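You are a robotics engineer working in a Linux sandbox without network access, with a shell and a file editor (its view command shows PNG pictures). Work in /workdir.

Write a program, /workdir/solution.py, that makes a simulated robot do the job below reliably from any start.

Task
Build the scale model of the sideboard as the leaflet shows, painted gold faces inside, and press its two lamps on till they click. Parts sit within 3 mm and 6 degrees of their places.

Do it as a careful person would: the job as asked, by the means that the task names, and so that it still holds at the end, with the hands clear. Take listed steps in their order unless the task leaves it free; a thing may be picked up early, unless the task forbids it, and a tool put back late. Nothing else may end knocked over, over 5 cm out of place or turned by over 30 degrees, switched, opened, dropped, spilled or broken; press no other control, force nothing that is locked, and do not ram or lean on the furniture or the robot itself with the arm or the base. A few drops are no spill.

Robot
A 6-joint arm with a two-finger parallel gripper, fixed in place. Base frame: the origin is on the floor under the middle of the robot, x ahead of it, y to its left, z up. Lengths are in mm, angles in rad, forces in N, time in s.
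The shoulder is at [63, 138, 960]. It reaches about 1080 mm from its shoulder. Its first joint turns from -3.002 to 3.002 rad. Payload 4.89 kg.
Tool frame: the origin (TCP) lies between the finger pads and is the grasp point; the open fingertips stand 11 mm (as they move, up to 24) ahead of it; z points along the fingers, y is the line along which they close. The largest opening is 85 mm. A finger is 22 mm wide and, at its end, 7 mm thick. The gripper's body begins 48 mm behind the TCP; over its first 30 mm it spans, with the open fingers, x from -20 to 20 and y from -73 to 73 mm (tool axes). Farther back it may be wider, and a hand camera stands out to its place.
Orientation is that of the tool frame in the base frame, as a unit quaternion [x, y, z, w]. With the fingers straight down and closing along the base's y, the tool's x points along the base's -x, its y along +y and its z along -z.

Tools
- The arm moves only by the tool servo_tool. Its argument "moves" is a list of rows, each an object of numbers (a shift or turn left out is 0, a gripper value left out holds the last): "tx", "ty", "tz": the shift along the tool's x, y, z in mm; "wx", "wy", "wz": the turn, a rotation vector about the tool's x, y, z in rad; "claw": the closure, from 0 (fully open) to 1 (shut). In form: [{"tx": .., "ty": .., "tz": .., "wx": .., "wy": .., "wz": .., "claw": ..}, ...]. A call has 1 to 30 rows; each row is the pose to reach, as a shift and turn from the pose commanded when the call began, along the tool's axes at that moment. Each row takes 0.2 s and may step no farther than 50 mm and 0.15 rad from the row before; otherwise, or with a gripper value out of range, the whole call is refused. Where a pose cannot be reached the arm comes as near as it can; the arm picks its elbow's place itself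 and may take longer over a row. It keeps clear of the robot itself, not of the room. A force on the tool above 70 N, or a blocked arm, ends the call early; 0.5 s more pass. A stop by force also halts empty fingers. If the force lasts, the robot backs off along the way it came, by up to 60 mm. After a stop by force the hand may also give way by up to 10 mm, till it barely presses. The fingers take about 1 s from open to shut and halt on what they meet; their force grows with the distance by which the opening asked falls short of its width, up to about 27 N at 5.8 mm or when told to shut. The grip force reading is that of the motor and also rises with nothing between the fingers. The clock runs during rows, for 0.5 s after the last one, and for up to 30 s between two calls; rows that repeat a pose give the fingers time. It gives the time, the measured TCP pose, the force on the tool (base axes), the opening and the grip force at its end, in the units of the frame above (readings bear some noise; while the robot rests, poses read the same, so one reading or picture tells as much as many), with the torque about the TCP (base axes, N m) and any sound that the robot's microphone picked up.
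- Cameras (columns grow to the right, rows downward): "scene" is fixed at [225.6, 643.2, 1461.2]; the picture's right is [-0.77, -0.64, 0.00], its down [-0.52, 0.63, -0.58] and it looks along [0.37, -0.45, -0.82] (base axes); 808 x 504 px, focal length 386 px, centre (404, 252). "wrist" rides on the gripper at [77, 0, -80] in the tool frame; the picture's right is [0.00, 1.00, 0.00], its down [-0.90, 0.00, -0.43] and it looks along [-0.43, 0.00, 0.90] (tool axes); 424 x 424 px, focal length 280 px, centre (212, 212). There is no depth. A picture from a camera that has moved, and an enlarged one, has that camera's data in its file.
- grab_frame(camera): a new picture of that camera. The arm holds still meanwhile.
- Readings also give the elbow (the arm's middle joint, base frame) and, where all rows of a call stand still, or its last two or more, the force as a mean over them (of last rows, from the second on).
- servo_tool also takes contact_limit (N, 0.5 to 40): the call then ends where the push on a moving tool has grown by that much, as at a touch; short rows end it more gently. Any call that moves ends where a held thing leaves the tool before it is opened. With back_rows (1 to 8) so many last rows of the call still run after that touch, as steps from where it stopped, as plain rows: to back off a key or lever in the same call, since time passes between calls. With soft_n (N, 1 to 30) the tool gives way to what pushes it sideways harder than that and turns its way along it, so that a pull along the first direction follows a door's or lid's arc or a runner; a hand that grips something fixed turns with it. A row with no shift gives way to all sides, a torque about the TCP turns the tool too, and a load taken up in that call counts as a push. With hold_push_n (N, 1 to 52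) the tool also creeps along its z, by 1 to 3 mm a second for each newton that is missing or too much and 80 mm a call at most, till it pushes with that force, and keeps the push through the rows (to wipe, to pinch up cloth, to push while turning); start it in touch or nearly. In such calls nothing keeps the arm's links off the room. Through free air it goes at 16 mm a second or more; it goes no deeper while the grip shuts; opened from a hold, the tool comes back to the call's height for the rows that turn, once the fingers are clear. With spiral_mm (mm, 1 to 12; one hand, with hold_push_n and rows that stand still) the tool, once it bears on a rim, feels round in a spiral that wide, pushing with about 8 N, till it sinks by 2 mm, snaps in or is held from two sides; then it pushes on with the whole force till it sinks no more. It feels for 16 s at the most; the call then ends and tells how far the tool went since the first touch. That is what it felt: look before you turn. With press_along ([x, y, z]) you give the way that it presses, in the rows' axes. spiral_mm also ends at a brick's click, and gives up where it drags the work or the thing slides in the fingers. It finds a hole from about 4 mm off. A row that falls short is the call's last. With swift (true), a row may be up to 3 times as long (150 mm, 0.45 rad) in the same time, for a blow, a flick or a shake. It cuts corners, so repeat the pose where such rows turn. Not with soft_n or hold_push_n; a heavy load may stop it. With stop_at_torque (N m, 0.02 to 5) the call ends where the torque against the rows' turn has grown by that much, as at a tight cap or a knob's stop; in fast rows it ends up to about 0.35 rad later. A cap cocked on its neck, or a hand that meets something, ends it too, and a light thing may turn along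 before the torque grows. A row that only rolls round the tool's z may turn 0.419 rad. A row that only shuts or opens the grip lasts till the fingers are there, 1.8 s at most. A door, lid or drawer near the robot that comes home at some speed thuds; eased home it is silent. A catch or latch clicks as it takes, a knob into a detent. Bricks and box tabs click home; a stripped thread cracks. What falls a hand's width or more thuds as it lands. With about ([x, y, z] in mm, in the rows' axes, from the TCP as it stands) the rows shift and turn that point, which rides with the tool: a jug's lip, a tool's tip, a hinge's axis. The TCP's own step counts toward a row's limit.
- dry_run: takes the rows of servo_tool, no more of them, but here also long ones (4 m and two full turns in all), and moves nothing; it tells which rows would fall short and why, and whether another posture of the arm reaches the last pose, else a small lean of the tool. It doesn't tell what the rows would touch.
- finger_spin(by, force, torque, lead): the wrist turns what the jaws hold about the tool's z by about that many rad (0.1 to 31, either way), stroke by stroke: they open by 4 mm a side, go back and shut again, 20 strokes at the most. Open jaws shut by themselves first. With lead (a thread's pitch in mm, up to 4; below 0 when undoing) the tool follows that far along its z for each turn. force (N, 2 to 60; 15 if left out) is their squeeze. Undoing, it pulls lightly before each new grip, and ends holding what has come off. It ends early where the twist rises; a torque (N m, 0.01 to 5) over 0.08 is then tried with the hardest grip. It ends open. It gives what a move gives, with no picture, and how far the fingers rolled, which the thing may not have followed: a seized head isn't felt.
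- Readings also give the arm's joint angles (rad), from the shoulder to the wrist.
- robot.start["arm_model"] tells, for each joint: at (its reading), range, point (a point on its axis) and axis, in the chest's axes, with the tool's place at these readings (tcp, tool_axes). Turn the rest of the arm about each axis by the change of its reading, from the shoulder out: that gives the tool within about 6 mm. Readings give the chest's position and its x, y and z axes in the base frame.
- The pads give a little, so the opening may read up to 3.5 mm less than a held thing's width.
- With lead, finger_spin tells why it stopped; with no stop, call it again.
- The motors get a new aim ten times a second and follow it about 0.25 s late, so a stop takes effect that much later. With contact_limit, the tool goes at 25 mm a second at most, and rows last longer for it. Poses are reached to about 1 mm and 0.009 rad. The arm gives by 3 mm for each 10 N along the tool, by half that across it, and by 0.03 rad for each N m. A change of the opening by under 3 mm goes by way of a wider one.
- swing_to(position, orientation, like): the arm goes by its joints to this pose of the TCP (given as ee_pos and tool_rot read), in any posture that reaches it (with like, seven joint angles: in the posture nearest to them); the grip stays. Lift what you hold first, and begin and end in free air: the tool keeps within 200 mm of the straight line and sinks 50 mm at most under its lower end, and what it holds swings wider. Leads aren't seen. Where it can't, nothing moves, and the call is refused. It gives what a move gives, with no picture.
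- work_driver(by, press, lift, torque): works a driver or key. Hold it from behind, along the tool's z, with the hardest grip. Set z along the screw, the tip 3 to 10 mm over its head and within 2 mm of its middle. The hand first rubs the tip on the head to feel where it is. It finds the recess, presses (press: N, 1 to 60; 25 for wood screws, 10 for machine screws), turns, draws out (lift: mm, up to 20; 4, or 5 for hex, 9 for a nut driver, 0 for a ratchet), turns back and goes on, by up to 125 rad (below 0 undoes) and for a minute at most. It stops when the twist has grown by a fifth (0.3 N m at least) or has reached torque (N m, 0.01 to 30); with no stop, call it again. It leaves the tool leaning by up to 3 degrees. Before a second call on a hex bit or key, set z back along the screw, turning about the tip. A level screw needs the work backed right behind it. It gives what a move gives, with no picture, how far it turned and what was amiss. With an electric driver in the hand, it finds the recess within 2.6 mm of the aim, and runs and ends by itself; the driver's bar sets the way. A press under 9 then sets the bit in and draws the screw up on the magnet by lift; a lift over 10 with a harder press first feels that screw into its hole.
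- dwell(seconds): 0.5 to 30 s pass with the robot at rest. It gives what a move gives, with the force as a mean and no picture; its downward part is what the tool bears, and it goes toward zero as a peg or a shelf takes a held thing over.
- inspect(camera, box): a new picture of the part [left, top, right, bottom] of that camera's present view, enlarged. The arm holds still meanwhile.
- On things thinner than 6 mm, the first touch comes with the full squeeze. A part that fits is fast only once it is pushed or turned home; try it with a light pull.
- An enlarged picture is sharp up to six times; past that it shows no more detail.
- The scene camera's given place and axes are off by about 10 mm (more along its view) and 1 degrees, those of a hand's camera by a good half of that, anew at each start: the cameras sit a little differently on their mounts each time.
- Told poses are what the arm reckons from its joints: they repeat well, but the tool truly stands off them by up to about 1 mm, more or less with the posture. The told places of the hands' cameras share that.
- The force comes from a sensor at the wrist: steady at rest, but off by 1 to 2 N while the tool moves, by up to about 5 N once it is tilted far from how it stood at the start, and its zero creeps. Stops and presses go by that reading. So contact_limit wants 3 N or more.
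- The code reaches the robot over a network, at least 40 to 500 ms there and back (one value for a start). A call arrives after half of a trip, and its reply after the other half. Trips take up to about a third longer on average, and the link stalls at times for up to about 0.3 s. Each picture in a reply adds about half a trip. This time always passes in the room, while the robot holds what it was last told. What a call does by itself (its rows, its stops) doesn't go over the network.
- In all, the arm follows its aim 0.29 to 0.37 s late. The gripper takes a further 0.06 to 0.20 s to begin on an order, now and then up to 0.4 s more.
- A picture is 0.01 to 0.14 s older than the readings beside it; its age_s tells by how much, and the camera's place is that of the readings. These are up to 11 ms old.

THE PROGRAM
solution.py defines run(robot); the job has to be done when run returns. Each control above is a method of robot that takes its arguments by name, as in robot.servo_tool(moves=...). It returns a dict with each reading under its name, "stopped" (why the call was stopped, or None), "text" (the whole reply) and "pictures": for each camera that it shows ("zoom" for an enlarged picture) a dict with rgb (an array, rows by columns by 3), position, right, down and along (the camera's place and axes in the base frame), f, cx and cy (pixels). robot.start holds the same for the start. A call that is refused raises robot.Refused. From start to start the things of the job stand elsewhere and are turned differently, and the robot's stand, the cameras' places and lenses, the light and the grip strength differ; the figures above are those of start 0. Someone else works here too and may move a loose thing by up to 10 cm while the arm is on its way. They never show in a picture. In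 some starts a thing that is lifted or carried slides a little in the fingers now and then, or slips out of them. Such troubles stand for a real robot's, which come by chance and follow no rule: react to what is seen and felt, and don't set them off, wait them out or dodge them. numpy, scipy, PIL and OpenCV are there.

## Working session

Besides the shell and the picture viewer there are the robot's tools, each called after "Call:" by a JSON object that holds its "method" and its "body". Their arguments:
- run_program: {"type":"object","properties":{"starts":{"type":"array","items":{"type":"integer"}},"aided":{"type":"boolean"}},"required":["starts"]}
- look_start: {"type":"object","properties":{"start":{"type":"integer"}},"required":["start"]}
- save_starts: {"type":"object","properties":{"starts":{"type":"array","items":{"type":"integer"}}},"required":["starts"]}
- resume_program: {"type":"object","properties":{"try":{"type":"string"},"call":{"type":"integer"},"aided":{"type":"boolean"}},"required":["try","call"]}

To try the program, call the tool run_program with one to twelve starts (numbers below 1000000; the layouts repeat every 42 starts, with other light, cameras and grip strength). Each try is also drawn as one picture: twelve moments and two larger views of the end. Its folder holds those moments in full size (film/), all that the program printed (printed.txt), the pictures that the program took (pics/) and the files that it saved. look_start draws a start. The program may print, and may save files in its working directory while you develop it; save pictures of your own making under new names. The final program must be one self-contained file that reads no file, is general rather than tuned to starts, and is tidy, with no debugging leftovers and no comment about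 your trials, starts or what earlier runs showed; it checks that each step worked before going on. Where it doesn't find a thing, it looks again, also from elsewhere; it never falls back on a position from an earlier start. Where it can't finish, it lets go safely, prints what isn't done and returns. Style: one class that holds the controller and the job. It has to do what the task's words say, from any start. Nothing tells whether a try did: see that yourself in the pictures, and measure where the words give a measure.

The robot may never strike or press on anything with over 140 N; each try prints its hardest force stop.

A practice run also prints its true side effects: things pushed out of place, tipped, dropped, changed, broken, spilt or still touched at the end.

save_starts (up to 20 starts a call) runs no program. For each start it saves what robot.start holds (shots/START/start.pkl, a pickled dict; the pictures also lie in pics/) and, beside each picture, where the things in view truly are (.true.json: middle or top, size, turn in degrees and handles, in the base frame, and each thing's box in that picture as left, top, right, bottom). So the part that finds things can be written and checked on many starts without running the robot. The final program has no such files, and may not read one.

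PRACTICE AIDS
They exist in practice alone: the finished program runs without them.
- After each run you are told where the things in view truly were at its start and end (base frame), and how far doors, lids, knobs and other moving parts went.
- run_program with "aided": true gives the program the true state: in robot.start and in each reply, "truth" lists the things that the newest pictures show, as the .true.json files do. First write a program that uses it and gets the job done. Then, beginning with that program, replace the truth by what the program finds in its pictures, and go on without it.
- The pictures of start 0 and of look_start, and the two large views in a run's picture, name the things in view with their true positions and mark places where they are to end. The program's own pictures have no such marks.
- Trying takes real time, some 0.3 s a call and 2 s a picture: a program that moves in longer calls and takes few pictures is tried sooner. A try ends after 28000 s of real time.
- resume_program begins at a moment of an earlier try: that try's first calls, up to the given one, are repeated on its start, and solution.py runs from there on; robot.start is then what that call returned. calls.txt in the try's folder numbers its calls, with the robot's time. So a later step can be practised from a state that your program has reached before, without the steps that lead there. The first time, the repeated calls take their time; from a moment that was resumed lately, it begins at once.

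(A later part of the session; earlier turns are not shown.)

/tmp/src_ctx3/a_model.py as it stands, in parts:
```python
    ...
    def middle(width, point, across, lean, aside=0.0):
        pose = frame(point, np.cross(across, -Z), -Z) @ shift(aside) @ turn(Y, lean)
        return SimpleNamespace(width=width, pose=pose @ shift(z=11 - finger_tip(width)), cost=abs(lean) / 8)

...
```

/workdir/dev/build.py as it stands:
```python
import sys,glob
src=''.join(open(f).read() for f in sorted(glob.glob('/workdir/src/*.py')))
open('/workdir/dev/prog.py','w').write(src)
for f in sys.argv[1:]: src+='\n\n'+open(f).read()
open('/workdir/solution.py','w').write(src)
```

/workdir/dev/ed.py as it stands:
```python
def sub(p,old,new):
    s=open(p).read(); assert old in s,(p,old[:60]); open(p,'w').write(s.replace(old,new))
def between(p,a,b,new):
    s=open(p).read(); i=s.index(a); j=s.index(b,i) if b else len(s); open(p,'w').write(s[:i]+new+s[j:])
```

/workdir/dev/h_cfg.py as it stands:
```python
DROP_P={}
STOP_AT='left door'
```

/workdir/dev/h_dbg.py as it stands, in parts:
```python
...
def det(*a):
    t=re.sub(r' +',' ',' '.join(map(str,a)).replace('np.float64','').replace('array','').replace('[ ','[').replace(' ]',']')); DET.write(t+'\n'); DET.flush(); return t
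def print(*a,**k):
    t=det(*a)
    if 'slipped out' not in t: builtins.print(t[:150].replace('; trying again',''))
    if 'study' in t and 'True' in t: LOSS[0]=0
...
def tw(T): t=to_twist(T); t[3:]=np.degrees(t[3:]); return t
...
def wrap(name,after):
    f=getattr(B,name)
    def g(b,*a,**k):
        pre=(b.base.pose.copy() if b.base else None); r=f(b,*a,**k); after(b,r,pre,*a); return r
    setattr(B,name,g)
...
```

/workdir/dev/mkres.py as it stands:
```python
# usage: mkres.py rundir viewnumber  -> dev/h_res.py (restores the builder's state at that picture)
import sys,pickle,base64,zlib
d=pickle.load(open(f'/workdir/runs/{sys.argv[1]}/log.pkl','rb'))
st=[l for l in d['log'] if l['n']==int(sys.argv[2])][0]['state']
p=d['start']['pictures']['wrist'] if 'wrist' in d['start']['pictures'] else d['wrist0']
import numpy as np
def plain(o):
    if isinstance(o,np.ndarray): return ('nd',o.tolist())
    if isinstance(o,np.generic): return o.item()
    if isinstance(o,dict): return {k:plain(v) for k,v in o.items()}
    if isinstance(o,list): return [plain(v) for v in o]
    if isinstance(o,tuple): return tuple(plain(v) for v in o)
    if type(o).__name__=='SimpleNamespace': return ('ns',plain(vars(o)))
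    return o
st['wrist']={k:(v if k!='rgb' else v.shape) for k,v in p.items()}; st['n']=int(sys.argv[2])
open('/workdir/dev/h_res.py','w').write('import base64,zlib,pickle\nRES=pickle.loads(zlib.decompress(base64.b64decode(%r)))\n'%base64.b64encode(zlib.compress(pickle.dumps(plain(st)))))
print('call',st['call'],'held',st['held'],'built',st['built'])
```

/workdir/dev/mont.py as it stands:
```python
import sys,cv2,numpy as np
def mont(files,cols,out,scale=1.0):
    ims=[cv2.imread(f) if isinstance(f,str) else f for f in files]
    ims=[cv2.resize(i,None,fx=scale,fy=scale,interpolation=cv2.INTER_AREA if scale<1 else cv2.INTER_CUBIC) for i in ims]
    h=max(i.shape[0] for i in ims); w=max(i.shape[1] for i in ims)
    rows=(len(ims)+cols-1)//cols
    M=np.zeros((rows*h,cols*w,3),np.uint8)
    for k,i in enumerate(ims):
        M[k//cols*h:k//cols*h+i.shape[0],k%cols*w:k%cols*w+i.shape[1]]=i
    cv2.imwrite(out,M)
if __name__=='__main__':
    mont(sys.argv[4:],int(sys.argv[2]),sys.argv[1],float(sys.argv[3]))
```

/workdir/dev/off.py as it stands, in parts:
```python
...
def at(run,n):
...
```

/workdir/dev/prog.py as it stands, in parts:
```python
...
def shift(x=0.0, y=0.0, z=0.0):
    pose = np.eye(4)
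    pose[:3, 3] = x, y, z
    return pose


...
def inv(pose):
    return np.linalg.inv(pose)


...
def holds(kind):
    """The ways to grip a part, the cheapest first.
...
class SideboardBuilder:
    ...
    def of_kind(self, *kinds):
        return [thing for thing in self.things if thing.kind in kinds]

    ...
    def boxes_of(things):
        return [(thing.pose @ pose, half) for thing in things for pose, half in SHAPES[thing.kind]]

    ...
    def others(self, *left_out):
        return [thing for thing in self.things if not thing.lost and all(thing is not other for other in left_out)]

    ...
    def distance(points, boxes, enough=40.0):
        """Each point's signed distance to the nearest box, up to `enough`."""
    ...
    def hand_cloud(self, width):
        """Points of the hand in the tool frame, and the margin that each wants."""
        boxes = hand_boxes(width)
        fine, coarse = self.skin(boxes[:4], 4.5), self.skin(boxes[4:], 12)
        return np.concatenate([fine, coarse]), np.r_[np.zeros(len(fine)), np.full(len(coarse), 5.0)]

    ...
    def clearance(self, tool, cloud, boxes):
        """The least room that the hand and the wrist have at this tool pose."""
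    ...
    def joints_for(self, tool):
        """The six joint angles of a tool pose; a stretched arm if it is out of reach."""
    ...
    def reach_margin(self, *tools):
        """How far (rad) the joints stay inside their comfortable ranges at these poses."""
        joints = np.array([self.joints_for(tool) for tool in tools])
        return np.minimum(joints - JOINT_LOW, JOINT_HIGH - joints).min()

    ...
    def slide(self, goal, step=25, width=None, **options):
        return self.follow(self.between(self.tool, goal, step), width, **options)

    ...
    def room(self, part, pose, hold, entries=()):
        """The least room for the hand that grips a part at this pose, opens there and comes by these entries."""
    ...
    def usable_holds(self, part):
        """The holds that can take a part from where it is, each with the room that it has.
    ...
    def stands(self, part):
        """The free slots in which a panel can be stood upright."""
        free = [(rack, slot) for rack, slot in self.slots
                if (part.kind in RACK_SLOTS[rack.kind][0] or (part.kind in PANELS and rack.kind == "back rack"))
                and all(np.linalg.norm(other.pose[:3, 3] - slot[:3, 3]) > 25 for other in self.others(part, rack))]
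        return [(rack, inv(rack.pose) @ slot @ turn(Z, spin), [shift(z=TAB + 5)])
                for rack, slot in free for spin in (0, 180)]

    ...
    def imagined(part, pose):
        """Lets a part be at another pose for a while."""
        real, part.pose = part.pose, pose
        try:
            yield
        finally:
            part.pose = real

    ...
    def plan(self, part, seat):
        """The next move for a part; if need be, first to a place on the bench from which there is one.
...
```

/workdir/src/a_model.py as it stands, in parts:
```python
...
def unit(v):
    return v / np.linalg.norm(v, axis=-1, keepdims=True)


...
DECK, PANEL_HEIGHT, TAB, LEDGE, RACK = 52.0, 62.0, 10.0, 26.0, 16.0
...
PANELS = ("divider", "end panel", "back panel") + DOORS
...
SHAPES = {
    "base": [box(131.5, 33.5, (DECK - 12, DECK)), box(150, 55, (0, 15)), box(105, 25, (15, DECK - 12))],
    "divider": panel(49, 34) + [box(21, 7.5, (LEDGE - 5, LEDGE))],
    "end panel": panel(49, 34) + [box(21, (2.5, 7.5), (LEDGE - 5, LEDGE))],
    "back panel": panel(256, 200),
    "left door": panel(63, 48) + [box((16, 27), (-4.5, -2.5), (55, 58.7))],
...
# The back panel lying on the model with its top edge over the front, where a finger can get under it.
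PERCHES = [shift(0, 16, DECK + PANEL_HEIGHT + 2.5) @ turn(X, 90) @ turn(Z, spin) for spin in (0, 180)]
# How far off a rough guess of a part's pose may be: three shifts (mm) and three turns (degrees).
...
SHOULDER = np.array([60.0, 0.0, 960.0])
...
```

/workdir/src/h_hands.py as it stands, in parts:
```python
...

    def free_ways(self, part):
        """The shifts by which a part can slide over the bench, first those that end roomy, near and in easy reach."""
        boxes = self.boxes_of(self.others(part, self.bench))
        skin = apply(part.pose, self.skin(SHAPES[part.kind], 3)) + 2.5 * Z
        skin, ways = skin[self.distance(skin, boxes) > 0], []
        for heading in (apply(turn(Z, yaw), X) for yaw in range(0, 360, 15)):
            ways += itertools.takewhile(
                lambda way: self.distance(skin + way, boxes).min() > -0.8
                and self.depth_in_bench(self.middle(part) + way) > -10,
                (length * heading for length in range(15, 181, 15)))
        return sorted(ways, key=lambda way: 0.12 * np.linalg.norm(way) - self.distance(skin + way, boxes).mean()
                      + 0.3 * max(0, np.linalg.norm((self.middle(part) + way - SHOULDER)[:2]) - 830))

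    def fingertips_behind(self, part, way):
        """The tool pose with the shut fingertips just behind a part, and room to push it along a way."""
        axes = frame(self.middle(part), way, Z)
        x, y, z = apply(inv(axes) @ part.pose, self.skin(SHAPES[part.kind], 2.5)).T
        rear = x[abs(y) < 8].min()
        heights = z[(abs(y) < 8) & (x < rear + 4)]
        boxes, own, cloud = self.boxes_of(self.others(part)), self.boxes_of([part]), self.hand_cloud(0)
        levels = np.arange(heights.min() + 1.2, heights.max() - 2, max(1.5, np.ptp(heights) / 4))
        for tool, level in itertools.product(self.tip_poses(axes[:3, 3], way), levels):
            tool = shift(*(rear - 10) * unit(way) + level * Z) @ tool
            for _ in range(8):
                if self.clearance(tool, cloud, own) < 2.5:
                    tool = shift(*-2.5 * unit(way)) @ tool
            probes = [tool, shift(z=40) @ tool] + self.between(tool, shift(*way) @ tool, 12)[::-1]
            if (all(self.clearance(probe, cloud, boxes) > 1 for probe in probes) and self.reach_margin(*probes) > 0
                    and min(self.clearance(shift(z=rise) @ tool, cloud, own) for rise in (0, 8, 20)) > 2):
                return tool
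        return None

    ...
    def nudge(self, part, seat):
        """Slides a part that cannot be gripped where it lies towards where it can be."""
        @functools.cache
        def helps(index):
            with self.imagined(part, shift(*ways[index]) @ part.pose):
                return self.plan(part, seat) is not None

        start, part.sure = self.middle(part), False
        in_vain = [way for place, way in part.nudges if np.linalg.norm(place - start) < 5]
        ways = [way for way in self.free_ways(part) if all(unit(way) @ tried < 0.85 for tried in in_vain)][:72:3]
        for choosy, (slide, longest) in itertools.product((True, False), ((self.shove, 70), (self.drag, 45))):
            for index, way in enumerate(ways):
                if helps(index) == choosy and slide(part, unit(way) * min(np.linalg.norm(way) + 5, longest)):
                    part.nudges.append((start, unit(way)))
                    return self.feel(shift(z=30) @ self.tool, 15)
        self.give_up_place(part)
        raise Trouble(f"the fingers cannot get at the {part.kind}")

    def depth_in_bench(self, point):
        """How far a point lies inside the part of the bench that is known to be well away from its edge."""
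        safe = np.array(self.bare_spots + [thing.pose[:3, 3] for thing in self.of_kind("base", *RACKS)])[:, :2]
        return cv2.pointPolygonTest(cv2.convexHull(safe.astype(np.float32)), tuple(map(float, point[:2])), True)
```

View /workdir/runs/034_start50/film.png

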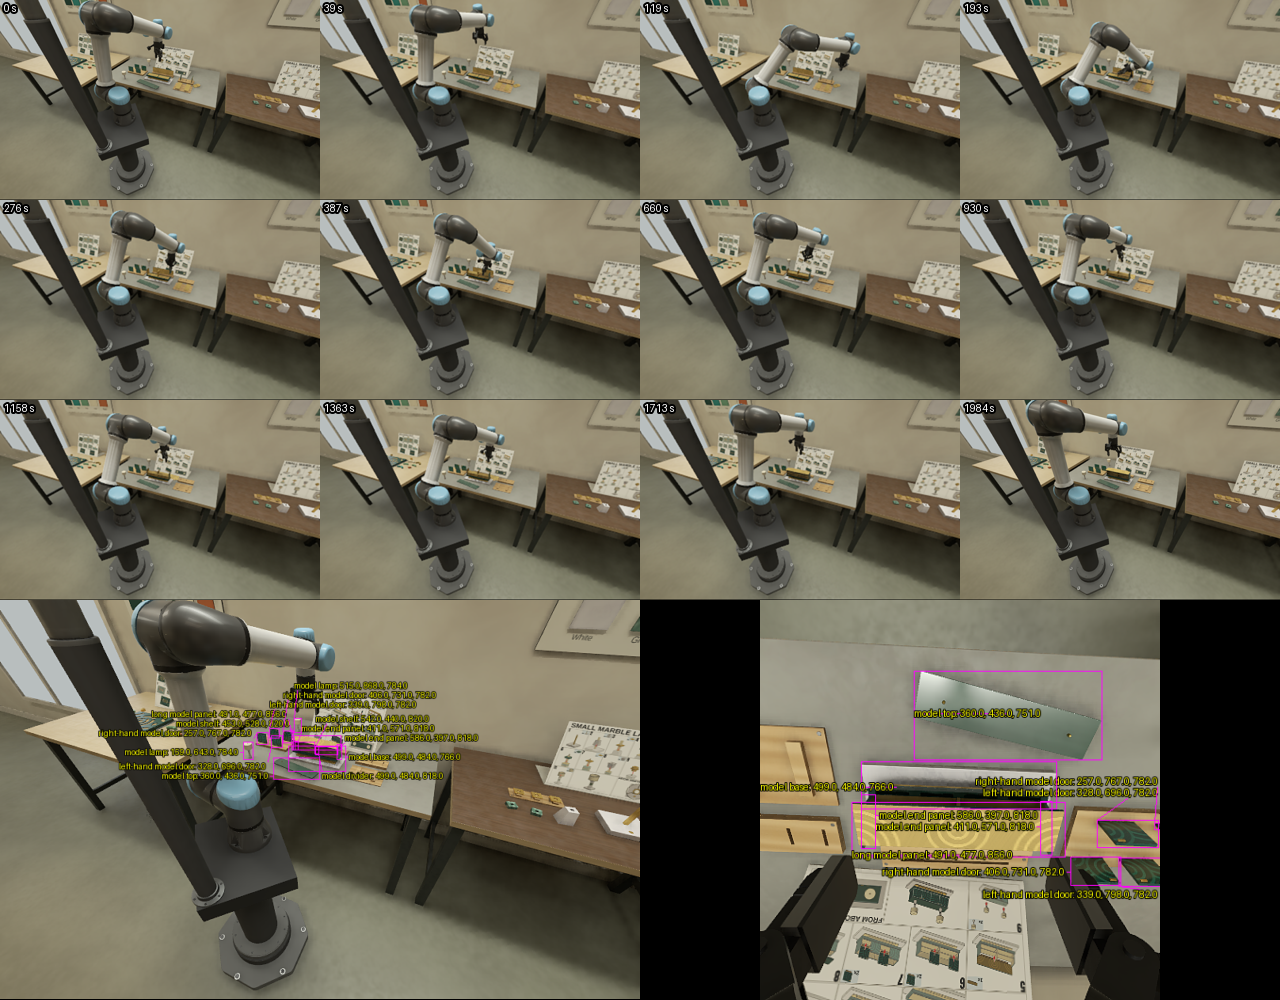

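```bash
cd /workdir; grep -n "def plan" -A8 dev/h_dbg.py; grep -n "nudge" dev/h_dbg.py; awk '!(/^back panel #/ && $3==last) {print} /^back panel #/ {last=$3}' runs/034_start50/detail.txt | grep -v "^ base\|^ id" | cut -c1-150 | sed -n '14,200p' | grep -v "^ nudge\|None$" | head -90
```

```text
68:for _n in ('nudge','regrip','review','set_down','find_model'): wrap(_n,lambda b,r,pre,*a,_n=_n:print(f'  {_n} #{NC[0]}'))
 rummage v82 back panel True 0.43 [-1.5 125.3 22.6 0.5 107.] true-est [-1. -0.1 8.7] tilt 74/107
 study v84 back panel True 0.57 [ -1.1 65.4 5. -179.5 73.] true-est [0.8 -0.7 1.6] tilt 74/73
 shove [20. -0. -0.] tool z -0.97
 study v86 back panel True 0.59 [15. 64.4 4.9 180. 73.8] true-est [0.2 -0.1 1.4] tilt 74/74
 shove [20. -0. -0.] tool z -0.97
 study v88 back panel True 0.59 [32.2 64.5 4.7 180. 73.9] true-est [0.5 0.2 1.2] tilt 74/74
 shove [20. -0. -0.] tool z -0.97
 study v90 back panel True 0.60 [32. 64.4 4.9 179.9 73.9] true-est [0.4 -0. 1.3] tilt 74/74
 shove [-20. 0. 0.] tool z -1.0
 study v92 back panel True 0.58 [ 15.4 64.4 4.9 -180. 73.8] true-est [0.7 -0.1 1.3] tilt 74/74
 touch #311 -0.3 [0.1, -0.5, -0.1]
 drag [14.2 14.1 0.] tool z -1.0
 study v94 back panel True 0.72 [ 29.6 77.3 4.6 -179.9 67.1] true-est [0.6 0.4 0.8] tilt 69/67
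 shove [20. -0. -0.] tool z -1.0
 study v96 back panel True 0.64 [44.8 68.1 4.6 178.7 68.7] true-est [0.9 -1. 0.7] tilt 73/69
 shove [-20. 0. 0.] tool z -1.0
 study v98 back panel True 0.61 [29.3 64.3 4.8 180. 74.] true-est [0.5 0.1 1.4] tilt 74/74
 touch #346 -0.3 [0.4, -0.1, -0.1]
 drag [14.2 14.1 0.] tool z -1.0
 study v100 back panel True 0.71 [41.4 77.5 4. 179.2 65.4] true-est [0.8 -0. 1.5] tilt 70/65
 shove [20. -0. -0.] tool z -1.0
 study v102 back panel True 0.67 [55.8 68.7 4.4 177.8 68.6] true-est [0.2 -0.8 0.8] tilt 73/69
 shove [-20. 0. 0.] tool z -1.0
 study v104 back panel True 0.62 [55.8 69. 3.6 177.9 67.2] true-est [0.2 -0.6 0.9] tilt 73/67
 touch #381 -2.7 [-0.1, 0.0, 0.3]
 drag [17.3 10. 0.] tool z -1.0
 study v106 back panel True 0.72 [72.8 77.6 4.7 178. 65.2] true-est [1. -1.1 1.8] tilt 70/65
 shove [-20. 0. 0.] tool z -1.0
 study v108 back panel True 0.64 [57.3 124.9 24.3 0.8 109.6] true-est [-0.5 -0.2 9.] tilt 74/110
 shove [19.3 -5.2 -0.] tool z -1.0
 study v110 back panel True 0.53 [73.9 64.4 5. 180. 73.9] true-est [1.1 -0.2 1.2] tilt 74/74
 touch #416 -0.7 [-0.2, -0.8, 0.0]
 drag [-14.1 14.2 0.] tool z -1.0
 study v112 back panel True 0.74 [59.5 77.3 4.7 180. 67.3] true-est [0.8 0.4 0.8] tilt 69/67
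 shove [20. -0. -0.] tool z -1.0
 study v114 back panel True 0.62 [75.9 126.8 25. -1. 109.8] true-est [-1. 0.4 9.4] tilt 73/110
 shove [-19.3 -5.1 -0.] tool z -1.0
 study v116 back panel True 0.60 [55.9 65.1 3.5 179.9 64.9] true-est [-18.3 -2.9 0.9] tilt 74/65
 touch #451 -6.0 [0.3, -0.2, 0.9]
the back panel does not lie as it seemed to; trying again
 rummage v120 back panel True 0.53 [75.3 123.9 22.2 0.1 106.5] true-est [-1.1 0.1 8.7] tilt 74/107
 study v122 back panel True 0.58 [ 75.2 64.5 4.9 -180. 73.3] true-est [0.9 -0.3 1.2] tilt 74/73
 touch #470 -0.6 [0.8, -0.6, 0.6]
 drag [0. 20. 0.] tool z -1.0
 study v124 back panel True 0.68 [75.4 75.2 4.5 180. 68.6] true-est [1.1 0. 1.] tilt 70/69
 touch #483 -0.6 [0.1, -1.1, 0.7]
 drag [-14.1 14.2 0.] tool z -1.0
 study v126 back panel True 0.46 [63.2 138.6 41.2 3.6 114.] true-est [-0.9 -10.5 7.] tilt 90/114
back panel #492 ((67.80895616564628), ([0. , 0.9, 25.6]), (-0.99), 10.6, 'bench')
 pre v127 0.37 [70.2 145.3 41.2 1.3 114.]
 pre v128 0.43 [70.2 145.2 41.2 1.4 114.]
the fingers missed the back panel; trying again
 rummage v132 back panel True 0.51 [59.3 90.5 17.9 178.6 90.] true-est [0.5 0.5 0.3] tilt 90/90
 study v134 back panel True 0.62 [59.1 90.4 18.5 178.6 90.5] true-est [0.5 0.1 0.5] tilt 90/91
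back panel #515 (72.0, ([0. , 8.4, 26.]), (-1.0), 4.5, 'base')
 pre v135 0.68 [58.2 90.9 18.5 178.7 90.5]
 pre v136 0.66 [57.7 91. 18.5 178.7 90.5]
 grasp v137 #522 0.69 [0.5 0.5 -0.] true-est [-1.1 1.1 0.4] tilt 90/91
 grasp v138 #527 0.51 [0.4 0.2 -0.6] true-est [-1.8 0.7 -0.2] tilt 90/90
 grasp v140 #530 0.54 [0.5 -0.2 -0.9] true-est [-2.2 0.3 -0.1] tilt 90/90
 home back panel #531 True [0.7 3. -0.4 0.2 0.1 -0.]
 study v142 back panel True 0.53 [-1.2 15.9 116.6 0.1 89.6] true-est [-1.3 -0.4 -0.6] tilt 90/90
back panel #538 (72.0, ([0. , 8.4, 26.]), (-1.0), 4.5, 'base')
 pre v143 0.58 [-1.3 16.1 116.6 0.1 89.6]
 pre v144 0.56 [-1.3 16.2 116.6 0.1 89.6]
 grasp v145 #546 0.53 [-0.1 0.3 -0.2] true-est [-0.5 0.6 0.] tilt 90/90
 grasp v146 #549 0.50 [-0.1 0.7 0.1] true-est [-1.2 1. -0.4] tilt 91/90
 grasp v148 #552 0.50 [-0. 1. 0.3] true-est [-0.7 1.1 0.3] tilt 91/90
 home back panel #553 True [-0.4 -0.1 -0.7 0.2 0.2 -0.1]
 study v150 back panel True 0.54 [-0.5 16.2 116.5 0.3 89.7] true-est [-0.6 -0.2 -0.2] tilt 90/90
back panel #560 (72.0, ([0. , 8.4, 26.]), (-1.0), 4.5, 'base')
 pre v151 0.61 [-0.3 16.8 116.5 0.3 89.7]
 pre v152 0.54 [-0.5 16.7 116.5 0.3 89.7]
 grasp v153 #568 0.49 [0.3 0.3 -0.2] true-est [-0.6 -0.2 -0.6] tilt 90/90
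 grasp v154 #571 0.51 [0.3 0.6 -0.5] true-est [-0.9 0.1 -0.6] tilt 90/90
 grasp v156 #574 0.57 [0.3 1.1 -0.1] true-est [-0.8 0.4 0.1] tilt 90/90
 grasp v157 #576 0.54 [0.3 1.2 0.] true-est [-1.4 1.3 -0.1] tilt 90/90
 home back panel #577 True [0.4 -0.5 -0.2 -0.3 0. 0.1]
 study v159 back panel True 0.53 [ 0.7 15.9 115.9 -0.1 89.6] true-est [-0.8 0.3 0.4] tilt 90/90
back panel #584 (72.0, ([0. , 8.4, 26.]), (-1.0), 4.5, 'base')
 pre v160 0.58 [ 1. 15.7 115.9 0. 89.6]
 pre v161 0.59 [ 0.9 16. 115.9 0. 89.6]
 grasp v162 #592 0.55 [-0.1 0.7 -0.1] true-est [-1.1 1.3 -0.9] tilt 90/89
 grasp v163 #595 0.59 [-0.1 0.8 -0.] true-est [-0.7 0.6 0.1] tilt 91/90
 grasp v165 #598 0.56 [-0.1 0.9 0.1] true-est [-1.2 1.3 -0.6] tilt 91/90
 home back panel #599 True [-0.4 -0.4 -0.2 -0.1 -0. -0.3]
 study v167 back panel True 0.54 [-0.6 16.2 116. 0. 89.6] true-est [-0.9 0.2 -0.5] tilt 90/90
back panel #606 (72.0, ([0. , 8.4, 26.]), (-1.0), 4.5, 'base')
 pre v168 0.61 [ 0.5 16.2 116. -0. 89.6]
 pre v169 0.51 [ 1.1 16.5 116. -0. 89.6]
```

```bash
cd /workdir
sed -n 1,60p dev/off.py; grep -n "'plan'" dev/h_dbg.py; grep -n "'shove'\|'drag'" dev/h_dbg.py; sed -n '/^def wrap/,/^$/p' dev/h_dbg.py | head -20
```

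```text
import sys,pickle,numpy as np,cv2
sys.path.insert(0,'/workdir/dev')
from prog import *
np.set_printoptions(precision=1,suppress=True,linewidth=170)
def tw(T): t=to_twist(T); t[3:]=np.degrees(t[3:]); return t
_c={}
def load(run):
    if run not in _c: _c.clear(); _c[run]=pickle.load(open(f'/workdir/runs/{run}/log.pkl','rb'))
    return _c[run]
def view(run,n):
    l=[l for l in load(run)['log'] if l['n']==n][0]; v=SimpleNamespace(**vars(l['view'])); v.rgb=v.rgb.astype(np.float32); v.novelty=1.0; return v
def at(run,n):
    d=load(run); l=[l for l in d['log'] if l['n']==n][0]; st=l['state']
    b=SideboardBuilder(SimpleNamespace(start=d['start'])); b.things=[]
    for k,p,s in st['things']: b.add(k,p).sure=s
    b.bench=b.things[0]; b.base=b.things[1] if len(b.things)>1 else None; b.mount_error=st['mount']; b.white=st['white']; b.tool=st['tool']; b.grasp=st['grasp']; b.hold=st.get('hold'); b.width=l['view'].width
    b.held=b.things[st['held'][0]] if st['held'] else None; b.built=[b.things[i] for i in st['built']]; b.slots=[(b.of_kind(k)[0],s) for k,s in st['slots']]; b.bare_spots=st['bare']
    for t,q in zip(b.things,st.get('lost',[])): t.lost=q
    for q,(i,dn) in zip(b.steps,st.get('steps',[])): q.part=b.things[i[0]] if i else None; q.done=dn
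    if st.get('hold_i'): b.hold=holds(b.held.kind)[st['hold_i'][0]]
    b.truth=l.get('truth')
    return b,view(run,n)
def ov(b,view,things,label='',S=2):
    im=cv2.resize(np.clip(view.rgb[...,::-1],0,255).astype(np.uint8),None,fx=S,fy=S,interpolation=cv2.INTER_CUBIC)
    for t in things:
        if t.kind=='bench': continue
        _,px,_=b.seen_edges(view,t)
        for x,y in (px+0.5)*S-0.5: cv2.circle(im,(int(x*16),int(y*16)),14,(255,0,255) if t is things[0] else (255,255,0),-1,cv2.LINE_AA,4)
    cv2.putText(im,label,(4,24),cv2.FONT_HERSHEY_SIMPLEX,0.8,(0,255,255),2,cv2.LINE_AA); return im
69:wrap('plan',lambda b,r,pre,p,seat,*a:det(f'{p.kind} #{NC[0]}',None if r is None else (r[0].width,tw(r[0].pose)[:3],(p.pose@r[0].pose)[2,2].round(2),round(r[0].cost,1),r[1][0].kind)))
65:for _n in ('shove','drag'): wrap(_n,lambda b,r,pre,p,w,_n=_n:r and det(f'  {_n}',b.base.pose[:3,:3].T@w,'tool z',b.tool[2,2].round(2)))
def wrap(name,after):
    f=getattr(B,name)
    def g(b,*a,**k):
        pre=(b.base.pose.copy() if b.base else None); r=f(b,*a,**k); after(b,r,pre,*a); return r
    setattr(B,name,g)
_fit=B.fit
def fit(b,things,views,*a,**k):
    r=_fit(b,things,views,*a,**k); b.scores=(getattr(b,'scores',[])+[round(r,2)])[-2:]
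    if traceback.extract_stack()[-2].name=='confirm': det(f'  pre v{b.last.n} {r:.2f}',rel(b,things[0])); snap(b,'pre '+things[0].kind,things[0])
    return r
B.fit=fit
wrap('survey',lambda b,r,pre:(det('mount',tw(b.mount_error),'base',b.base.pose[:3,3],len(b.bare_spots)),[det(' ',t.kind,rel(b,t),t.sure) for t in b.things[2:] if t.kind not in RACKS]))
wrap('read_rack',lambda b,r,pre,rack:snap(b,rack.kind))
wrap('study',lambda b,r,pre,p:((det if r and b.base and not LOSS[0] else print)(f'  study v{b.last.n} {p.kind} {r} {b.best:.2f}',rel(b,p),terr(b,p)),snap(b,'study '+p.kind,p)))
NAME={'divider':'divider','end panel':'end panel','back panel':'long','left door':'left-hand','right door':'right-hand','shelf':'shelf','top':'top','lamp':'lamp'}
MID={'divider':(0,0,26),'end panel':(0,2.5,26),'back panel':(0,0,26),'left door':(0,-1,26),'right door':(0,-1,26),'shelf':(0,0,2.5),'top':(0,0,1.5),'lamp':(0,0,44.5)}
def terr(b,p):
    c=apply(p.pose,MID[p.kind]); ts=[t for t in TRUTH[0] if NAME[p.kind] in t['name']]
    if not ts: return ''
    t=min(ts,key=lambda t:np.linalg.norm(np.array(t['centre'])-c))
```

```bash
cd /workdir; python3 - <<'E'
import sys; sys.path.insert(0,'dev')
from ed import *
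sub('dev/h_dbg.py',"wrap('plan',lambda b,r,pre,p,seat,*a:det(","wrap('plan',lambda b,r,pre,p,seat,*a:any(f.name=='helps' for f in traceback.extract_stack()) or det(")
E
python3 dev/build.py; cat > dev/t20.py <<'E'
from off import *
b,v=at('034_start50',151)
p=b.of_kind('back panel')[0]
print(tw(inv(b.base.pose)@p.pose))
for h in holds('back panel'):
    if h.approach is not h.pose:
        tool=p.pose@h.approach
        print('z',tool[2,2].round(2),(inv(b.base.pose)@tool)[:3,2],(inv(b.base.pose)@tool)[:3,3],'room',b.room(p,p.pose,h),'reach',b.reach_margin(tool, tool@shift(z=-42),shift(z=35)@tool), b.joints_for(tool))
        if tool[2,2]<0:
            for t in b.others(p,b.bench):
                c=b.clearance(tool,b.hand_cloud(34),b.boxes_of([t]))
                if c<10: print('   ',t.kind,c)
            for t in b.stands(p):
                pose=t[0].pose@t[1]; print('   stand',b.room(p,pose,h,t[2]),b.reach_margin(pose@h.pose))
E
cd dev; python3 t20.py
```

```text
[ -0.5  16.2 116.5  89.7   0.2   0.3]
z 0.57 [-0.   0.8  0.6] [ -0.1 -46.  109.7] room -inf reach -1.0710923528916751 [0.5 1.4 1.7 5.3 1.4 1.7]
z -0.58 [-0.   0.8 -0.6] [ -0.1 -45.9 123.9] room -inf reach 0.24063655606545753 [0.5 0.6 2.3 3.9 1.4 1.4]
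   stand 35.0 0.8399744839816474
   stand 35.0 0.8399744839816474
z 0.57 [-0.   0.8  0.6] [ -0.1 -46.  109.7] room -inf reach -1.0710923528916751 [ 0.5  1.4  1.7  5.3  1.4 -1.4]
z -0.58 [-0.   0.8 -0.6] [ -0.1 -45.9 123.9] room -inf reach 0.24063655606545753 [ 0.5  0.6  2.3  3.9  1.4 -1.7]
   stand 35.0 0.8399744839816474
   stand 35.0 0.8399744839816474
```

```bash
cd /workdir; python3 - <<'E'
import sys; sys.path.insert(0,'dev')
from ed import *
between('src/h_hands.py','    def free_ways(','    def fingertips_behind(','''    def free_ways(self, part):
        """The shifts by which a part can slide, first those that end roomy, near and in easy reach.

        A part that leans on something low can ride up on it.
        """
        boxes = self.boxes_of(self.others(part, self.bench))
        skin = apply(part.pose, self.skin(SHAPES[part.kind], 3)) + 2.5 * Z
        skin, ways = skin[self.distance(skin, boxes) > 0], []
        face = part.pose[:3, 1 if part.kind in PANELS else 2]
        for heading in (apply(turn(Z, yaw), X) for yaw in range(0, 360, 15)):
            slope = max(0, -heading @ face / face[2]) if abs(face[2]) > 0.8 else 0
            for length in range(15, 181, 15):
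                rides = (length * heading + rise * Z for rise in np.arange(0, min(slope * length, RACK) + 1, 2))
                way = next((way for way in rides if self.distance(skin + way, boxes).min() > -0.8), None)
                if way is None or self.depth_in_bench(self.middle(part) + way) < -10:
                    break
                ways.append(way)
        return sorted(ways, key=lambda way: 0.12 * np.linalg.norm(way) - self.distance(skin + way, boxes).mean()
                      + 0.3 * max(0, np.linalg.norm((self.middle(part) + way - SHOULDER)[:2]) - 830))

''')
sub('src/h_hands.py','''for tried in in_vain)][:72:3]
''','''for tried in in_vain)][:72]
        ways = ways[::1 + len(ways) // 30]
''')
sub('src/h_hands.py','''                if helps(index) == choosy and slide(part, unit(way) * min(np.linalg.norm(way) + 5, longest)):
                    part.nudges.append((start, unit(way)))
''','''                heading = unit(way * [1, 1, 0])
                if helps(index) == choosy and slide(part, heading * min(np.linalg.norm(way) + 5, longest)):
                    part.nudges.append((start, heading))
''')
sub('src/a_model.py','PERCHES = [shift(0, 16,','PERCHES = [shift(0, 11,')
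E
python3 dev/build.py; cat > dev/t20.py <<'E'
from off import *
import time
b,v=at('034_start50',151)
p=b.of_kind('back panel')[0]
seat=[s.seat for s in b.steps if s.kind=='back panel'][0]
for per in PERCHES:
  for dv in (-2,0,2,4):
    p.pose=b.base.pose@shift(0,dv)@per
    m=b.plan(p,seat); print(dv,m and (m[0].cost,m[1][0].kind),[round(r,1) for h,r in b.usable_holds(p) if h.approach is not h.pose])
for n in (85,95,75):
    b,v=at('034_start50',n); p=b.of_kind('back panel')[0]; print(tw(inv(b.base.pose)@p.pose))
    t=time.time(); ws=b.free_ways(p); print(len(ws),time.time()-t)
    for w in ws[:72][::1+len(ws[:72])//30]:
        with b.imagined(p,shift(*w)@p.pose): m=b.plan(p,seat)
        h=unit(w*[1,1,0])*min(np.linalg.norm(w)+5,70)
        if m: print('  ',b.base.pose[:3,:3].T@w,m[1][0].kind,b.fingertips_behind(p,h) is not None)
    print(time.time()-t)
E
cd dev; python3 t20.py
```

```text
-2 (12, 'back rack') [np.float64(4.8), np.float64(4.8)]
0 (12, 'back rack') [np.float64(3.2), np.float64(3.2)]
2 (12, 'back rack') [np.float64(1.3), np.float64(1.3)]
4 (12, 'back rack') [np.float64(0.7), np.float64(0.7)]
-2 (12, 'back rack') [np.float64(4.8), np.float64(4.8)]
0 (12, 'back rack') [np.float64(3.2), np.float64(3.2)]
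2 (12, 'back rack') [np.float64(1.3), np.float64(1.3)]
4 (12, 'back rack') [np.float64(0.7), np.float64(0.7)]
[  16.2   65.1    5.     0.6 -106.9 -144.4]
127 0.38626885414123535
   [23.5 86.9 14. ] base False
   [-30.8 116.    0. ] base False
   [19.5 72.4 14. ] base False
   [-74.1  74.4  14. ] base False
   [-84.7  85.   14. ] base False
   [ 35.2 130.3   0. ] base False
   [-34.7 130.5   0. ] base False
   [-7.7 29.   6. ] base False
10.88994026184082
[  46.6   77.3    4.6    0.1  -99.5 -149.9]
126 0.3737213611602783
   [31.9 31.8 12. ] base False
   [22.6 38.9 12. ] base False
   [21.3 21.2  6. ] base False
   [ 7.8 29.   8. ] base False
10.208235263824463
[ -3.   47.8  26.   -0.1 -30.4 176.7]
133 0.24181866645812988
   [-22.4  39.    0. ] back rack False
   [11.7 43.4  0. ] back rack False
   [-31.8  31.9   0. ] back rack False
   [65.  37.4  0. ] back rack False
   [-51.9  30.1   0. ] back rack False
   [-29.9  52.    0. ] base False
   [  0.2 135.    0. ] base False
   [-77.9  45.1   0. ] base False
   [ 0.1 60.   0. ] back rack False
   [ 35.1 130.3   0. ] base False
   [37.6 64.9  0. ] base False
   [ 0.1 75.   0. ] back rack False
   [-38.6 144.9   0. ] base False
   [63.7 63.5  0. ] base False
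   [101.5  27.    0. ] back rack False
   [23.4 86.9  0. ] base False
   [-30.9 116.    0. ] base False
   [74.4 74.1  0. ] base False
17.029454231262207
```

```bash
cd /workdir; python3 dev/mkres.py 034_start50 83; python3 dev/build.py dev/h_res.py dev/h_dbg.py dev/h_drop.py dev/h_cfg.py
```

```text
call 261 held [] built [1, 19, 11, 12, 14, 15]
```

Call:
{"method": "resume_program", "body": {"try": "034_start50", "call": 261, "aided": true}}

```text
start 50: the program ran to its end; ended at 1791 s after 362 calls; force stops 0; side effects: none; picture: runs/035_start50/film.png
truly, at the start (base frame, mm): model end panel middle [719.0, 384.0, 782.0], turned 45.0 degrees; model end panel middle [808.0, 295.0, 782.0], turned -135.0 degrees; model divider middle [823.0, 227.0, 747.0], turned -95.0 degrees; model shelf middle [643.0, 283.0, 757.0], turned 45.0 degrees; model shelf middle [707.0, 219.0, 757.0], turned 45.0 degrees; long model panel middle [590.0, 576.0, 782.0], turned -45.0 degrees; left-hand model door middle [328.0, 696.0, 782.0], turned -45.0 degrees; left-hand model door middle [339.0, 798.0, 782.0], turned -45.0 degrees; right-hand model door middle [257.0, 767.0, 782.0], turned -45.0 degrees; right-hand model door middle [406.0, 731.0, 782.0], turned -45.0 degrees; model top middle [360.0, 436.0, 751.0], turned -56.0 degrees; model lamp middle [515.0, 868.0, 784.0], turned -11.0 degrees; model lamp middle [159.0, 643.0, 784.0], turned 18.0 degrees; model base middle [499.0, 484.0, 766.0], turned -45.0 degrees; leaflet middle [742.0, 620.0, 873.0], turned -49.0 degrees
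truly, at the end (base frame, mm): model end panel middle [412.0, 571.0, 818.0], turned -135.0 degrees; model end panel middle [586.0, 398.0, 818.0], turned 45.0 degrees; model divider middle [499.0, 485.0, 818.0], turned -135.0 degrees; model shelf middle [454.0, 529.0, 820.0], turned 135.0 degrees; model shelf middle [543.0, 441.0, 820.0], turned 134.0 degrees; long model panel middle [518.0, 504.0, 818.0], turned -45.0 degrees; left-hand model door middle [328.0, 696.0, 782.0], turned -45.0 degrees; left-hand model door middle [339.0, 798.0, 782.0], turned -45.0 degrees; right-hand model door middle [257.0, 767.0, 782.0], turned -45.0 degrees; right-hand model door middle [406.0, 731.0, 782.0], turned -45.0 degrees; model top middle [360.0, 436.0, 751.0], turned -56.0 degrees; model lamp middle [515.0, 868.0, 784.0], turned -11.0 degrees; model lamp middle [159.0, 643.0, 784.0], turned 18.0 degrees; model base middle [499.0, 484.0, 766.0], turned -45.0 degrees
 nudge #273
the back panel is no longer where it was
the fingers missed the back panel
the fingers missed the back panel
something is in the way to the back panel
something is in the way to the back panel
something is in the way to the back panel
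something is in the way to the back panel
the fingers missed the back panel
something is in the way to the back panel
the fingers missed the back panel
the fingers missed the back panel
 home back panel #537 False [-0.8 0.5 7.5 0.3 0.3 -0.2]
 review #619
test over
Stopped: the left door could not be put in its place. Not done: left door, left door, right door, right door, top, lamp, lamp
JUDGE 1.0 0.1 0.9 1.1 1.5 0.7 187.2 310.4 252.1 365.4 180.4 467.4 314.4
t 1791.0 cpu 329 calls 623 pics 188
```

```bash
cd /workdir; grep -v "^ base\|^ id" runs/035_start50/detail.txt | cut -c1-150 | grep -v "^ touch\|^ felt" | head -130
```

```text
 study v85 back panel True 0.55 [ -1.1 65.4 5.1 -179.5 73.3] true-est [0.9 -0.7 1.7] tilt 74/73
back panel #266 None
 drag [22.6 38.9 0.] tool z -1.0
 nudge #273
 study v87 back panel True 0.40 [20.5 92.9 17.1 179.3 78.3] true-est [1.2 -5.8 8.8] tilt 90/78
back panel #279 ((71.99516645419338), ([0. , 9.3, 27.3]), (-1.0), 9.5, 'base')
 pre v88 0.33 [19.4 92.4 17.1 179.7 78.3]
the back panel is no longer where it was; trying again
 study v90 back panel True 0.61 [20.2 102.6 16.8 179.6 77.3] true-est [0.7 -4.1 -0.6] tilt 90/77
back panel #288 (72.0, ([6.5, 16.5, 26.]), (-0.94), 8.4, 'base')
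 pre v91 0.49 [19.5 102.3 16.8 179.6 77.3]
 pre v92 0.53 [19.2 102.3 16.8 179.6 77.3]
the fingers missed the back panel; trying again
 study v94 back panel True 0.37 [46.4 119.4 27.1 174.5 75.7] true-est [30.2 -15.8 9.] tilt 90/76
back panel #303 (72.0, ([0. , 14.2, 26.]), (-0.97), 7.4, 'base')
 pre v95 0.44 [42.5 121. 27.1 175.3 75.7]
 pre v96 0.52 [43.1 121. 27.1 175.1 75.7]
the fingers missed the back panel; trying again
 rummage v100 back panel True 0.55 [20.8 152.6 17.5 174.7 102.] true-est [0.8 0.5 0.9] tilt 102/102
 study v102 back panel True 0.66 [21.1 152.6 17.2 174.8 101.9] true-est [1. 0.7 0.8] tilt 102/102
back panel #326 (72.0, ([0. , 14.2, 26.]), (-0.98), 7.4, 'base')
 pre v103 0.62 [21.4 152.8 17.2 174.7 101.9]
something is in the way to the back panel; trying again
 study v105 back panel True 0.67 [21.1 152.7 17.3 174.8 102.] true-est [1. 0.7 0.7] tilt 102/102
back panel #336 (72.0, ([6.5, 16.5, 26.]), (-0.95), 8.4, 'base')
 pre v106 0.70 [21.2 152.7 17.3 174.8 102.]
something is in the way to the back panel; trying again
 study v108 back panel True 0.66 [21.1 152.8 17.3 174.8 102.1] true-est [1. 0.8 0.6] tilt 102/102
back panel #346 (72.0, ([-6.5, 16.5, 26.]), (-0.94), 8.4, 'base')
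 pre v109 0.65 [20.6 152.7 17.3 174.8 102.1]
something is in the way to the back panel; trying again
 study v111 back panel True 0.68 [21. 152.7 17.7 174.7 102.2] true-est [0.9 0.4 0.8] tilt 102/102
back panel #356 (72.0, ([-6.5, 16.5, 26.]), (-0.94), 8.4, 'base')
 pre v112 0.67 [21.3 153.1 17.7 174.7 102.2]
something is in the way to the back panel; trying again
 study v114 back panel True 0.69 [21. 152.7 17.9 174.7 102.2] true-est [0.9 0.2 0.9] tilt 102/102
back panel #366 (72.0, ([0. , 14.2, 26.]), (-0.98), 7.4, 'base')
 pre v115 0.65 [21. 153.1 17.9 174.7 102.2]
 pre v116 0.62 [21.1 152.8 17.9 174.7 102.2]
the fingers missed the back panel; trying again
 rummage v120 back panel True 0.51 [40.8 211.9 4.5 -5.3 77.7] true-est [-14.9 0.7 9.4] tilt 102/78
 study v122 back panel True 0.51 [40.2 210.2 8.5 -5.2 76.] true-est [-14.6 -3.8 6.7] tilt 102/76
back panel #388 (72.0, ([0.1, 17.6, 26.]), (-0.8), 9.7, 'base')
 pre v123 0.55 [37.7 214.8 8.5 -4.7 76.]
something is in the way to the back panel; trying again
 study v125 back panel True 0.68 [20.9 152.6 17.6 174.7 102.2] true-est [0.9 0.5 0.9] tilt 102/102
back panel #398 (72.0, ([0. , 14.2, 26.]), (-0.98), 7.4, 'base')
 pre v126 0.68 [21.2 152.8 17.6 174.7 102.2]
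 pre v127 0.61 [21.2 152.9 17.6 174.7 102.2]
 grasp v128 #406 0.59 [-0.7 -0.2 -0.1] true-est [1.1 0.5 0.3] tilt 102/102
 grasp v129 #411 0.54 [-0.7 -1.4 -0.4] true-est [-0.3 0.4 -0.6] tilt 90/90
 grasp v131 #414 0.57 [-0.7 -1.4 -0.5] true-est [-0.5 0.2 -0.4] tilt 90/90
 home back panel #415 True [0.2 -0.2 0.1 0. 0.1 0.1]
 study v133 back panel True 0.57 [ 0.6 -51.3 116.6 -180. 90.] true-est [0.7 -0.2 10.5] tilt 90/90
back panel #423 (72.0, ([0. , 14.2, 26.]), (-1.0), 7.4, 'base')
 pre v134 0.60 [ 0.9 -51.2 116.6 179.9 90.]
 pre v135 0.57 [ 1.1 -51.1 116.6 179.9 90.]
the fingers missed the back panel; trying again
 rummage v139 back panel True 0.28 [52.7 40. 116.4 0. 90.1] true-est [-50. 0.2 0.5] tilt 90/90
 study v141 back panel True 0.64 [ 3.1 39.8 116.1 0.1 89.8] true-est [-0.4 0.2 0.1] tilt 90/90
back panel #446 (72.0, ([0.1, 17.6, 26.]), (-0.82), 9.7, 'base')
 pre v142 0.60 [ 1.2 40.1 116.1 0.1 89.8]
 pre v143 0.44 [ 0.9 40. 116.1 0.2 89.8]
 grasp v144 #453 0.37 [0.7 0.3 0.2] true-est [1.7 1.2 -0.] tilt 90/90
 grasp v145 #456 0.48 [0.4 -0.2 -0.] true-est [1. 0.7 -0.3] tilt 89/90
 grasp v147 #459 0.49 [0.4 -0.1 -0.] true-est [1.9 0. 0.3] tilt 89/90
 grasp v148 #461 0.49 [0.4 -0.1 -0.] true-est [1.3 0.1 -0.1] tilt 89/90
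 grasp v149 #463 0.48 [0.4 -0.1 -0.] true-est [1.7 0.6 -0.1] tilt 90/90
 home back panel #464 True [-0.4 -1. -0.2 -0.1 -0.1 0.2]
 study v151 back panel True 0.57 [ 1.8 -51.1 116.3 179.7 89.9] true-est [0.8 0.1 10.3] tilt 90/90
back panel #472 (72.0, ([-0.1, 17.6, 26.]), (-0.82), 9.7, 'base')
 pre v152 0.65 [ 2.3 -51.1 116.3 179.7 89.9]
 pre v153 0.64 [ 1.7 -50.8 116.3 179.7 89.9]
the fingers missed the back panel; trying again
 rummage v157 back panel True 0.39 [-4.4 33.3 116.4 4.9 90.1] true-est [-0.7 0. -0.5] tilt 90/90
 study v159 back panel True 0.59 [-4.2 33.2 116.7 4.9 90.1] true-est [-0.9 -0.2 -0.7] tilt 90/90
back panel #495 ((71.99516645419338), ([0. , 9.3, 27.3]), (-0.99), 9.5, 'base')
 pre v160 0.65 [-4.3 33.3 116.7 4.9 90.1]
 pre v161 0.56 [-4.4 33. 116.7 4.6 90.1]
 grasp v162 #502 0.45 [0.2 0.6 0.1] true-est [-0. -0.2 -0.] tilt 90/90
 grasp v163 #505 0.54 [0.2 0.6 0.4] true-est [-0.2 0.4 0.] tilt 90/90
 grasp v165 #508 0.49 [0.2 0.8 -0.1] true-est [-0.8 1. -0.4] tilt 90/90
 home back panel #509 True [-0.4 -0.2 -0.3 0.2 0.2 -0.7]
 study v167 back panel True 0.43 [38.1 11.3 116.2 0.3 89.5] true-est [-38.4 0.2 -0.2] tilt 90/90
back panel #517 (5, ([0. , 0. , 64.4]), (-0.01), 12, 'back rack')
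 pre v168 0.57 [40.8 10.7 116.2 0.3 89.5]
 pre v169 0.51 [41.1 11. 116.2 0.3 89.5]
 grasp v170 #526 0.76 [0. -0. 0.] true-est [-42. 0.7 -2.1] tilt 55/55
 grasp v171 #529 0.51 [0. 0.1 0.] true-est [-43. 0.7 -2.8] tilt 2/0
 grasp v172 #531 0.81 [0. 0.2 0.] true-est [-42.9 0.4 -2.5] tilt 2/0
 grasp v173 #533 0.80 [0. 0.4 0.] true-est [-42.8 0.8 -2.2] tilt 2/0
 grasp v174 #535 0.78 [0. 0.5 0.] true-est [-41.8 0.5 -2.] tilt 2/0
 home back panel #537 False [-0.8 0.5 7.5 0.3 0.3 -0.2]
 grasp v175 #540 0.73 [0. 0.5 0.] true-est [-43.4 0.9 1.5] tilt 3/1
 grasp v176 #542 0.73 [0. 0.4 0.] true-est [-43. 0.8 1.1] tilt 4/0
 home back panel #544 True [-0.1 0. 6. -0.1 -0.1 -0.2]
 study v178 back panel True 0.87 [-42.5 130.6 21.6 -0.2 3.6] true-est [-0.7 -0. 0.8] tilt 4/4
back panel #551 (5, ([25.4, 0. , 63.6]), (-0.96), 2.5, 'base')
 pre v179 0.89 [-42.9 130.2 21.6 -0.3 3.6]
 pre v180 0.68 [-42.5 131.4 21.6 -0.7 3.6]
 grasp v181 #558 0.73 [-0.4 -0.3 0.] true-est [-0.7 0.9 0.8] tilt 4/4
 grasp v182 #562 0.72 [-0.4 -0.2 0.] true-est [0.9 -0.5 0.5] tilt 1/0
 grasp v184 #565 0.62 [-0.6 0.3 0.] true-est [1.3 -0.1 1.1] tilt 0/0
 grasp v185 #567 0.69 [-0.7 0.5 0.] true-est [1. -0.4 1.2] tilt 0/0
 grasp v186 #569 0.68 [-0.6 0.5 0.] true-est [0.6 -0.3 1.7] tilt 0/0
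 #571 it sank and bears again, or is held from two sides; the commanded pose is now the w=4.8 
 home back panel #571 True [-0.4 -0.4 -1.1 -0.1 0.2 0.]
 seated back panel v187 True [0.71, 0.72] [0.1 -0.1 0.4] true-est [0.9 -1.1 0.5] tilt 0/0 t 1669.3
 review #619
test over; trying again
Stopped: the left door could not be put in its place. Not done: left door, left door, right door, right door, top, lamp, lamp
JUDGE 1.0 0.1 0.9 1.1 1.5 0.7 187.2 310.4 252.1 365.4 180.4 467.4 314.4
t 1791.0 cpu 329 calls 623 pics 188
```

```bash
cd /workdir; ls runs/035_start50/*.jpg | tr '\n' ' ' | sed 's#runs/035_start50/##g'; sed -n '330,336p;404,408p' runs/035_start50/calls.txt | cut -c1-260; python3 dev/mont.py /tmp/m.png 3 0.6 runs/035_start50/v087* runs/035_start50/v090* runs/035_start50/v133* runs/035_start50/v167* runs/035_start50/v122* runs/035_start50/v094*
```

```text
v085_studybackpanel.jpg v087_studybackpanel.jpg v088_prebackpanel.jpg v090_studybackpanel.jpg v091_prebackpanel.jpg v092_prebackpanel.jpg v094_studybackpanel.jpg v095_prebackpanel.jpg v096_prebackpanel.jpg v100_rumbackpanel.jpg v102_studybackpanel.jpg v103_prebackpanel.jpg v105_studybackpanel.jpg v106_prebackpanel.jpg v108_studybackpanel.jpg v109_prebackpanel.jpg v111_studybackpanel.jpg v112_prebackpanel.jpg v114_studybackpanel.jpg v115_prebackpanel.jpg v116_prebackpanel.jpg v120_rumbackpanel.jpg v122_studybackpanel.jpg v123_prebackpanel.jpg v125_studybackpanel.jpg v126_prebackpanel.jpg v127_prebackpanel.jpg v128_aimbackpanel.jpg v129_aimbackpanel.jpg v131_aimbackpanel.jpg v133_studybackpanel.jpg v134_prebackpanel.jpg v135_prebackpanel.jpg v139_rumbackpanel.jpg v141_studybackpanel.jpg v142_prebackpanel.jpg v143_prebackpanel.jpg v144_aimbackpanel.jpg v145_aimbackpanel.jpg v147_aimbackpanel.jpg v148_aimbackpanel.jpg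 v149_aimbackpanel.jpg v151_studybackpanel.jpg v152_prebackpanel.jpg v153_prebackpanel.jpg v157_rumbackpanel.jpg v159_studybackpanel.jpg v160_prebackpanel.jpg v161_prebackpanel.jpg v162_aimbackpanel.jpg v163_aimbackpanel.jpg v165_aimbackpanel.jpg v167_studybackpanel.jpg v168_prebackpanel.jpg v169_prebackpanel.jpg v170_aimbackpanel.jpg v171_aimbackpanel.jpg v172_aimbackpanel.jpg v173_aimbackpanel.jpg v174_aimbackpanel.jpg v175_aimbackpanel.jpg v176_aimbackpanel.jpg v178_studybackpanel.jpg v179_prebackpanel.jpg v180_prebackpanel.jpg v181_aimbackpanel.jpg v182_aimbackpanel.jpg v184_aimbackpanel.jpg v185_aimbackpanel.jpg v186_aimbackpanel.jpg v187_checkbackpanel.jpg 330 982.0 s servo_tool
331 984.0 s servo_tool
332 987.8 s servo_tool
333 987.9 s inspect
334 991.6 s servo_tool
335 993.0 s servo_tool
336 993.1 s inspect
404 1217.1 s servo_tool
405 1219.1 s servo_tool
406 1219.2 s grab_frame
407 1221.6 s servo_tool
408 1226.1 s servo_tool
```

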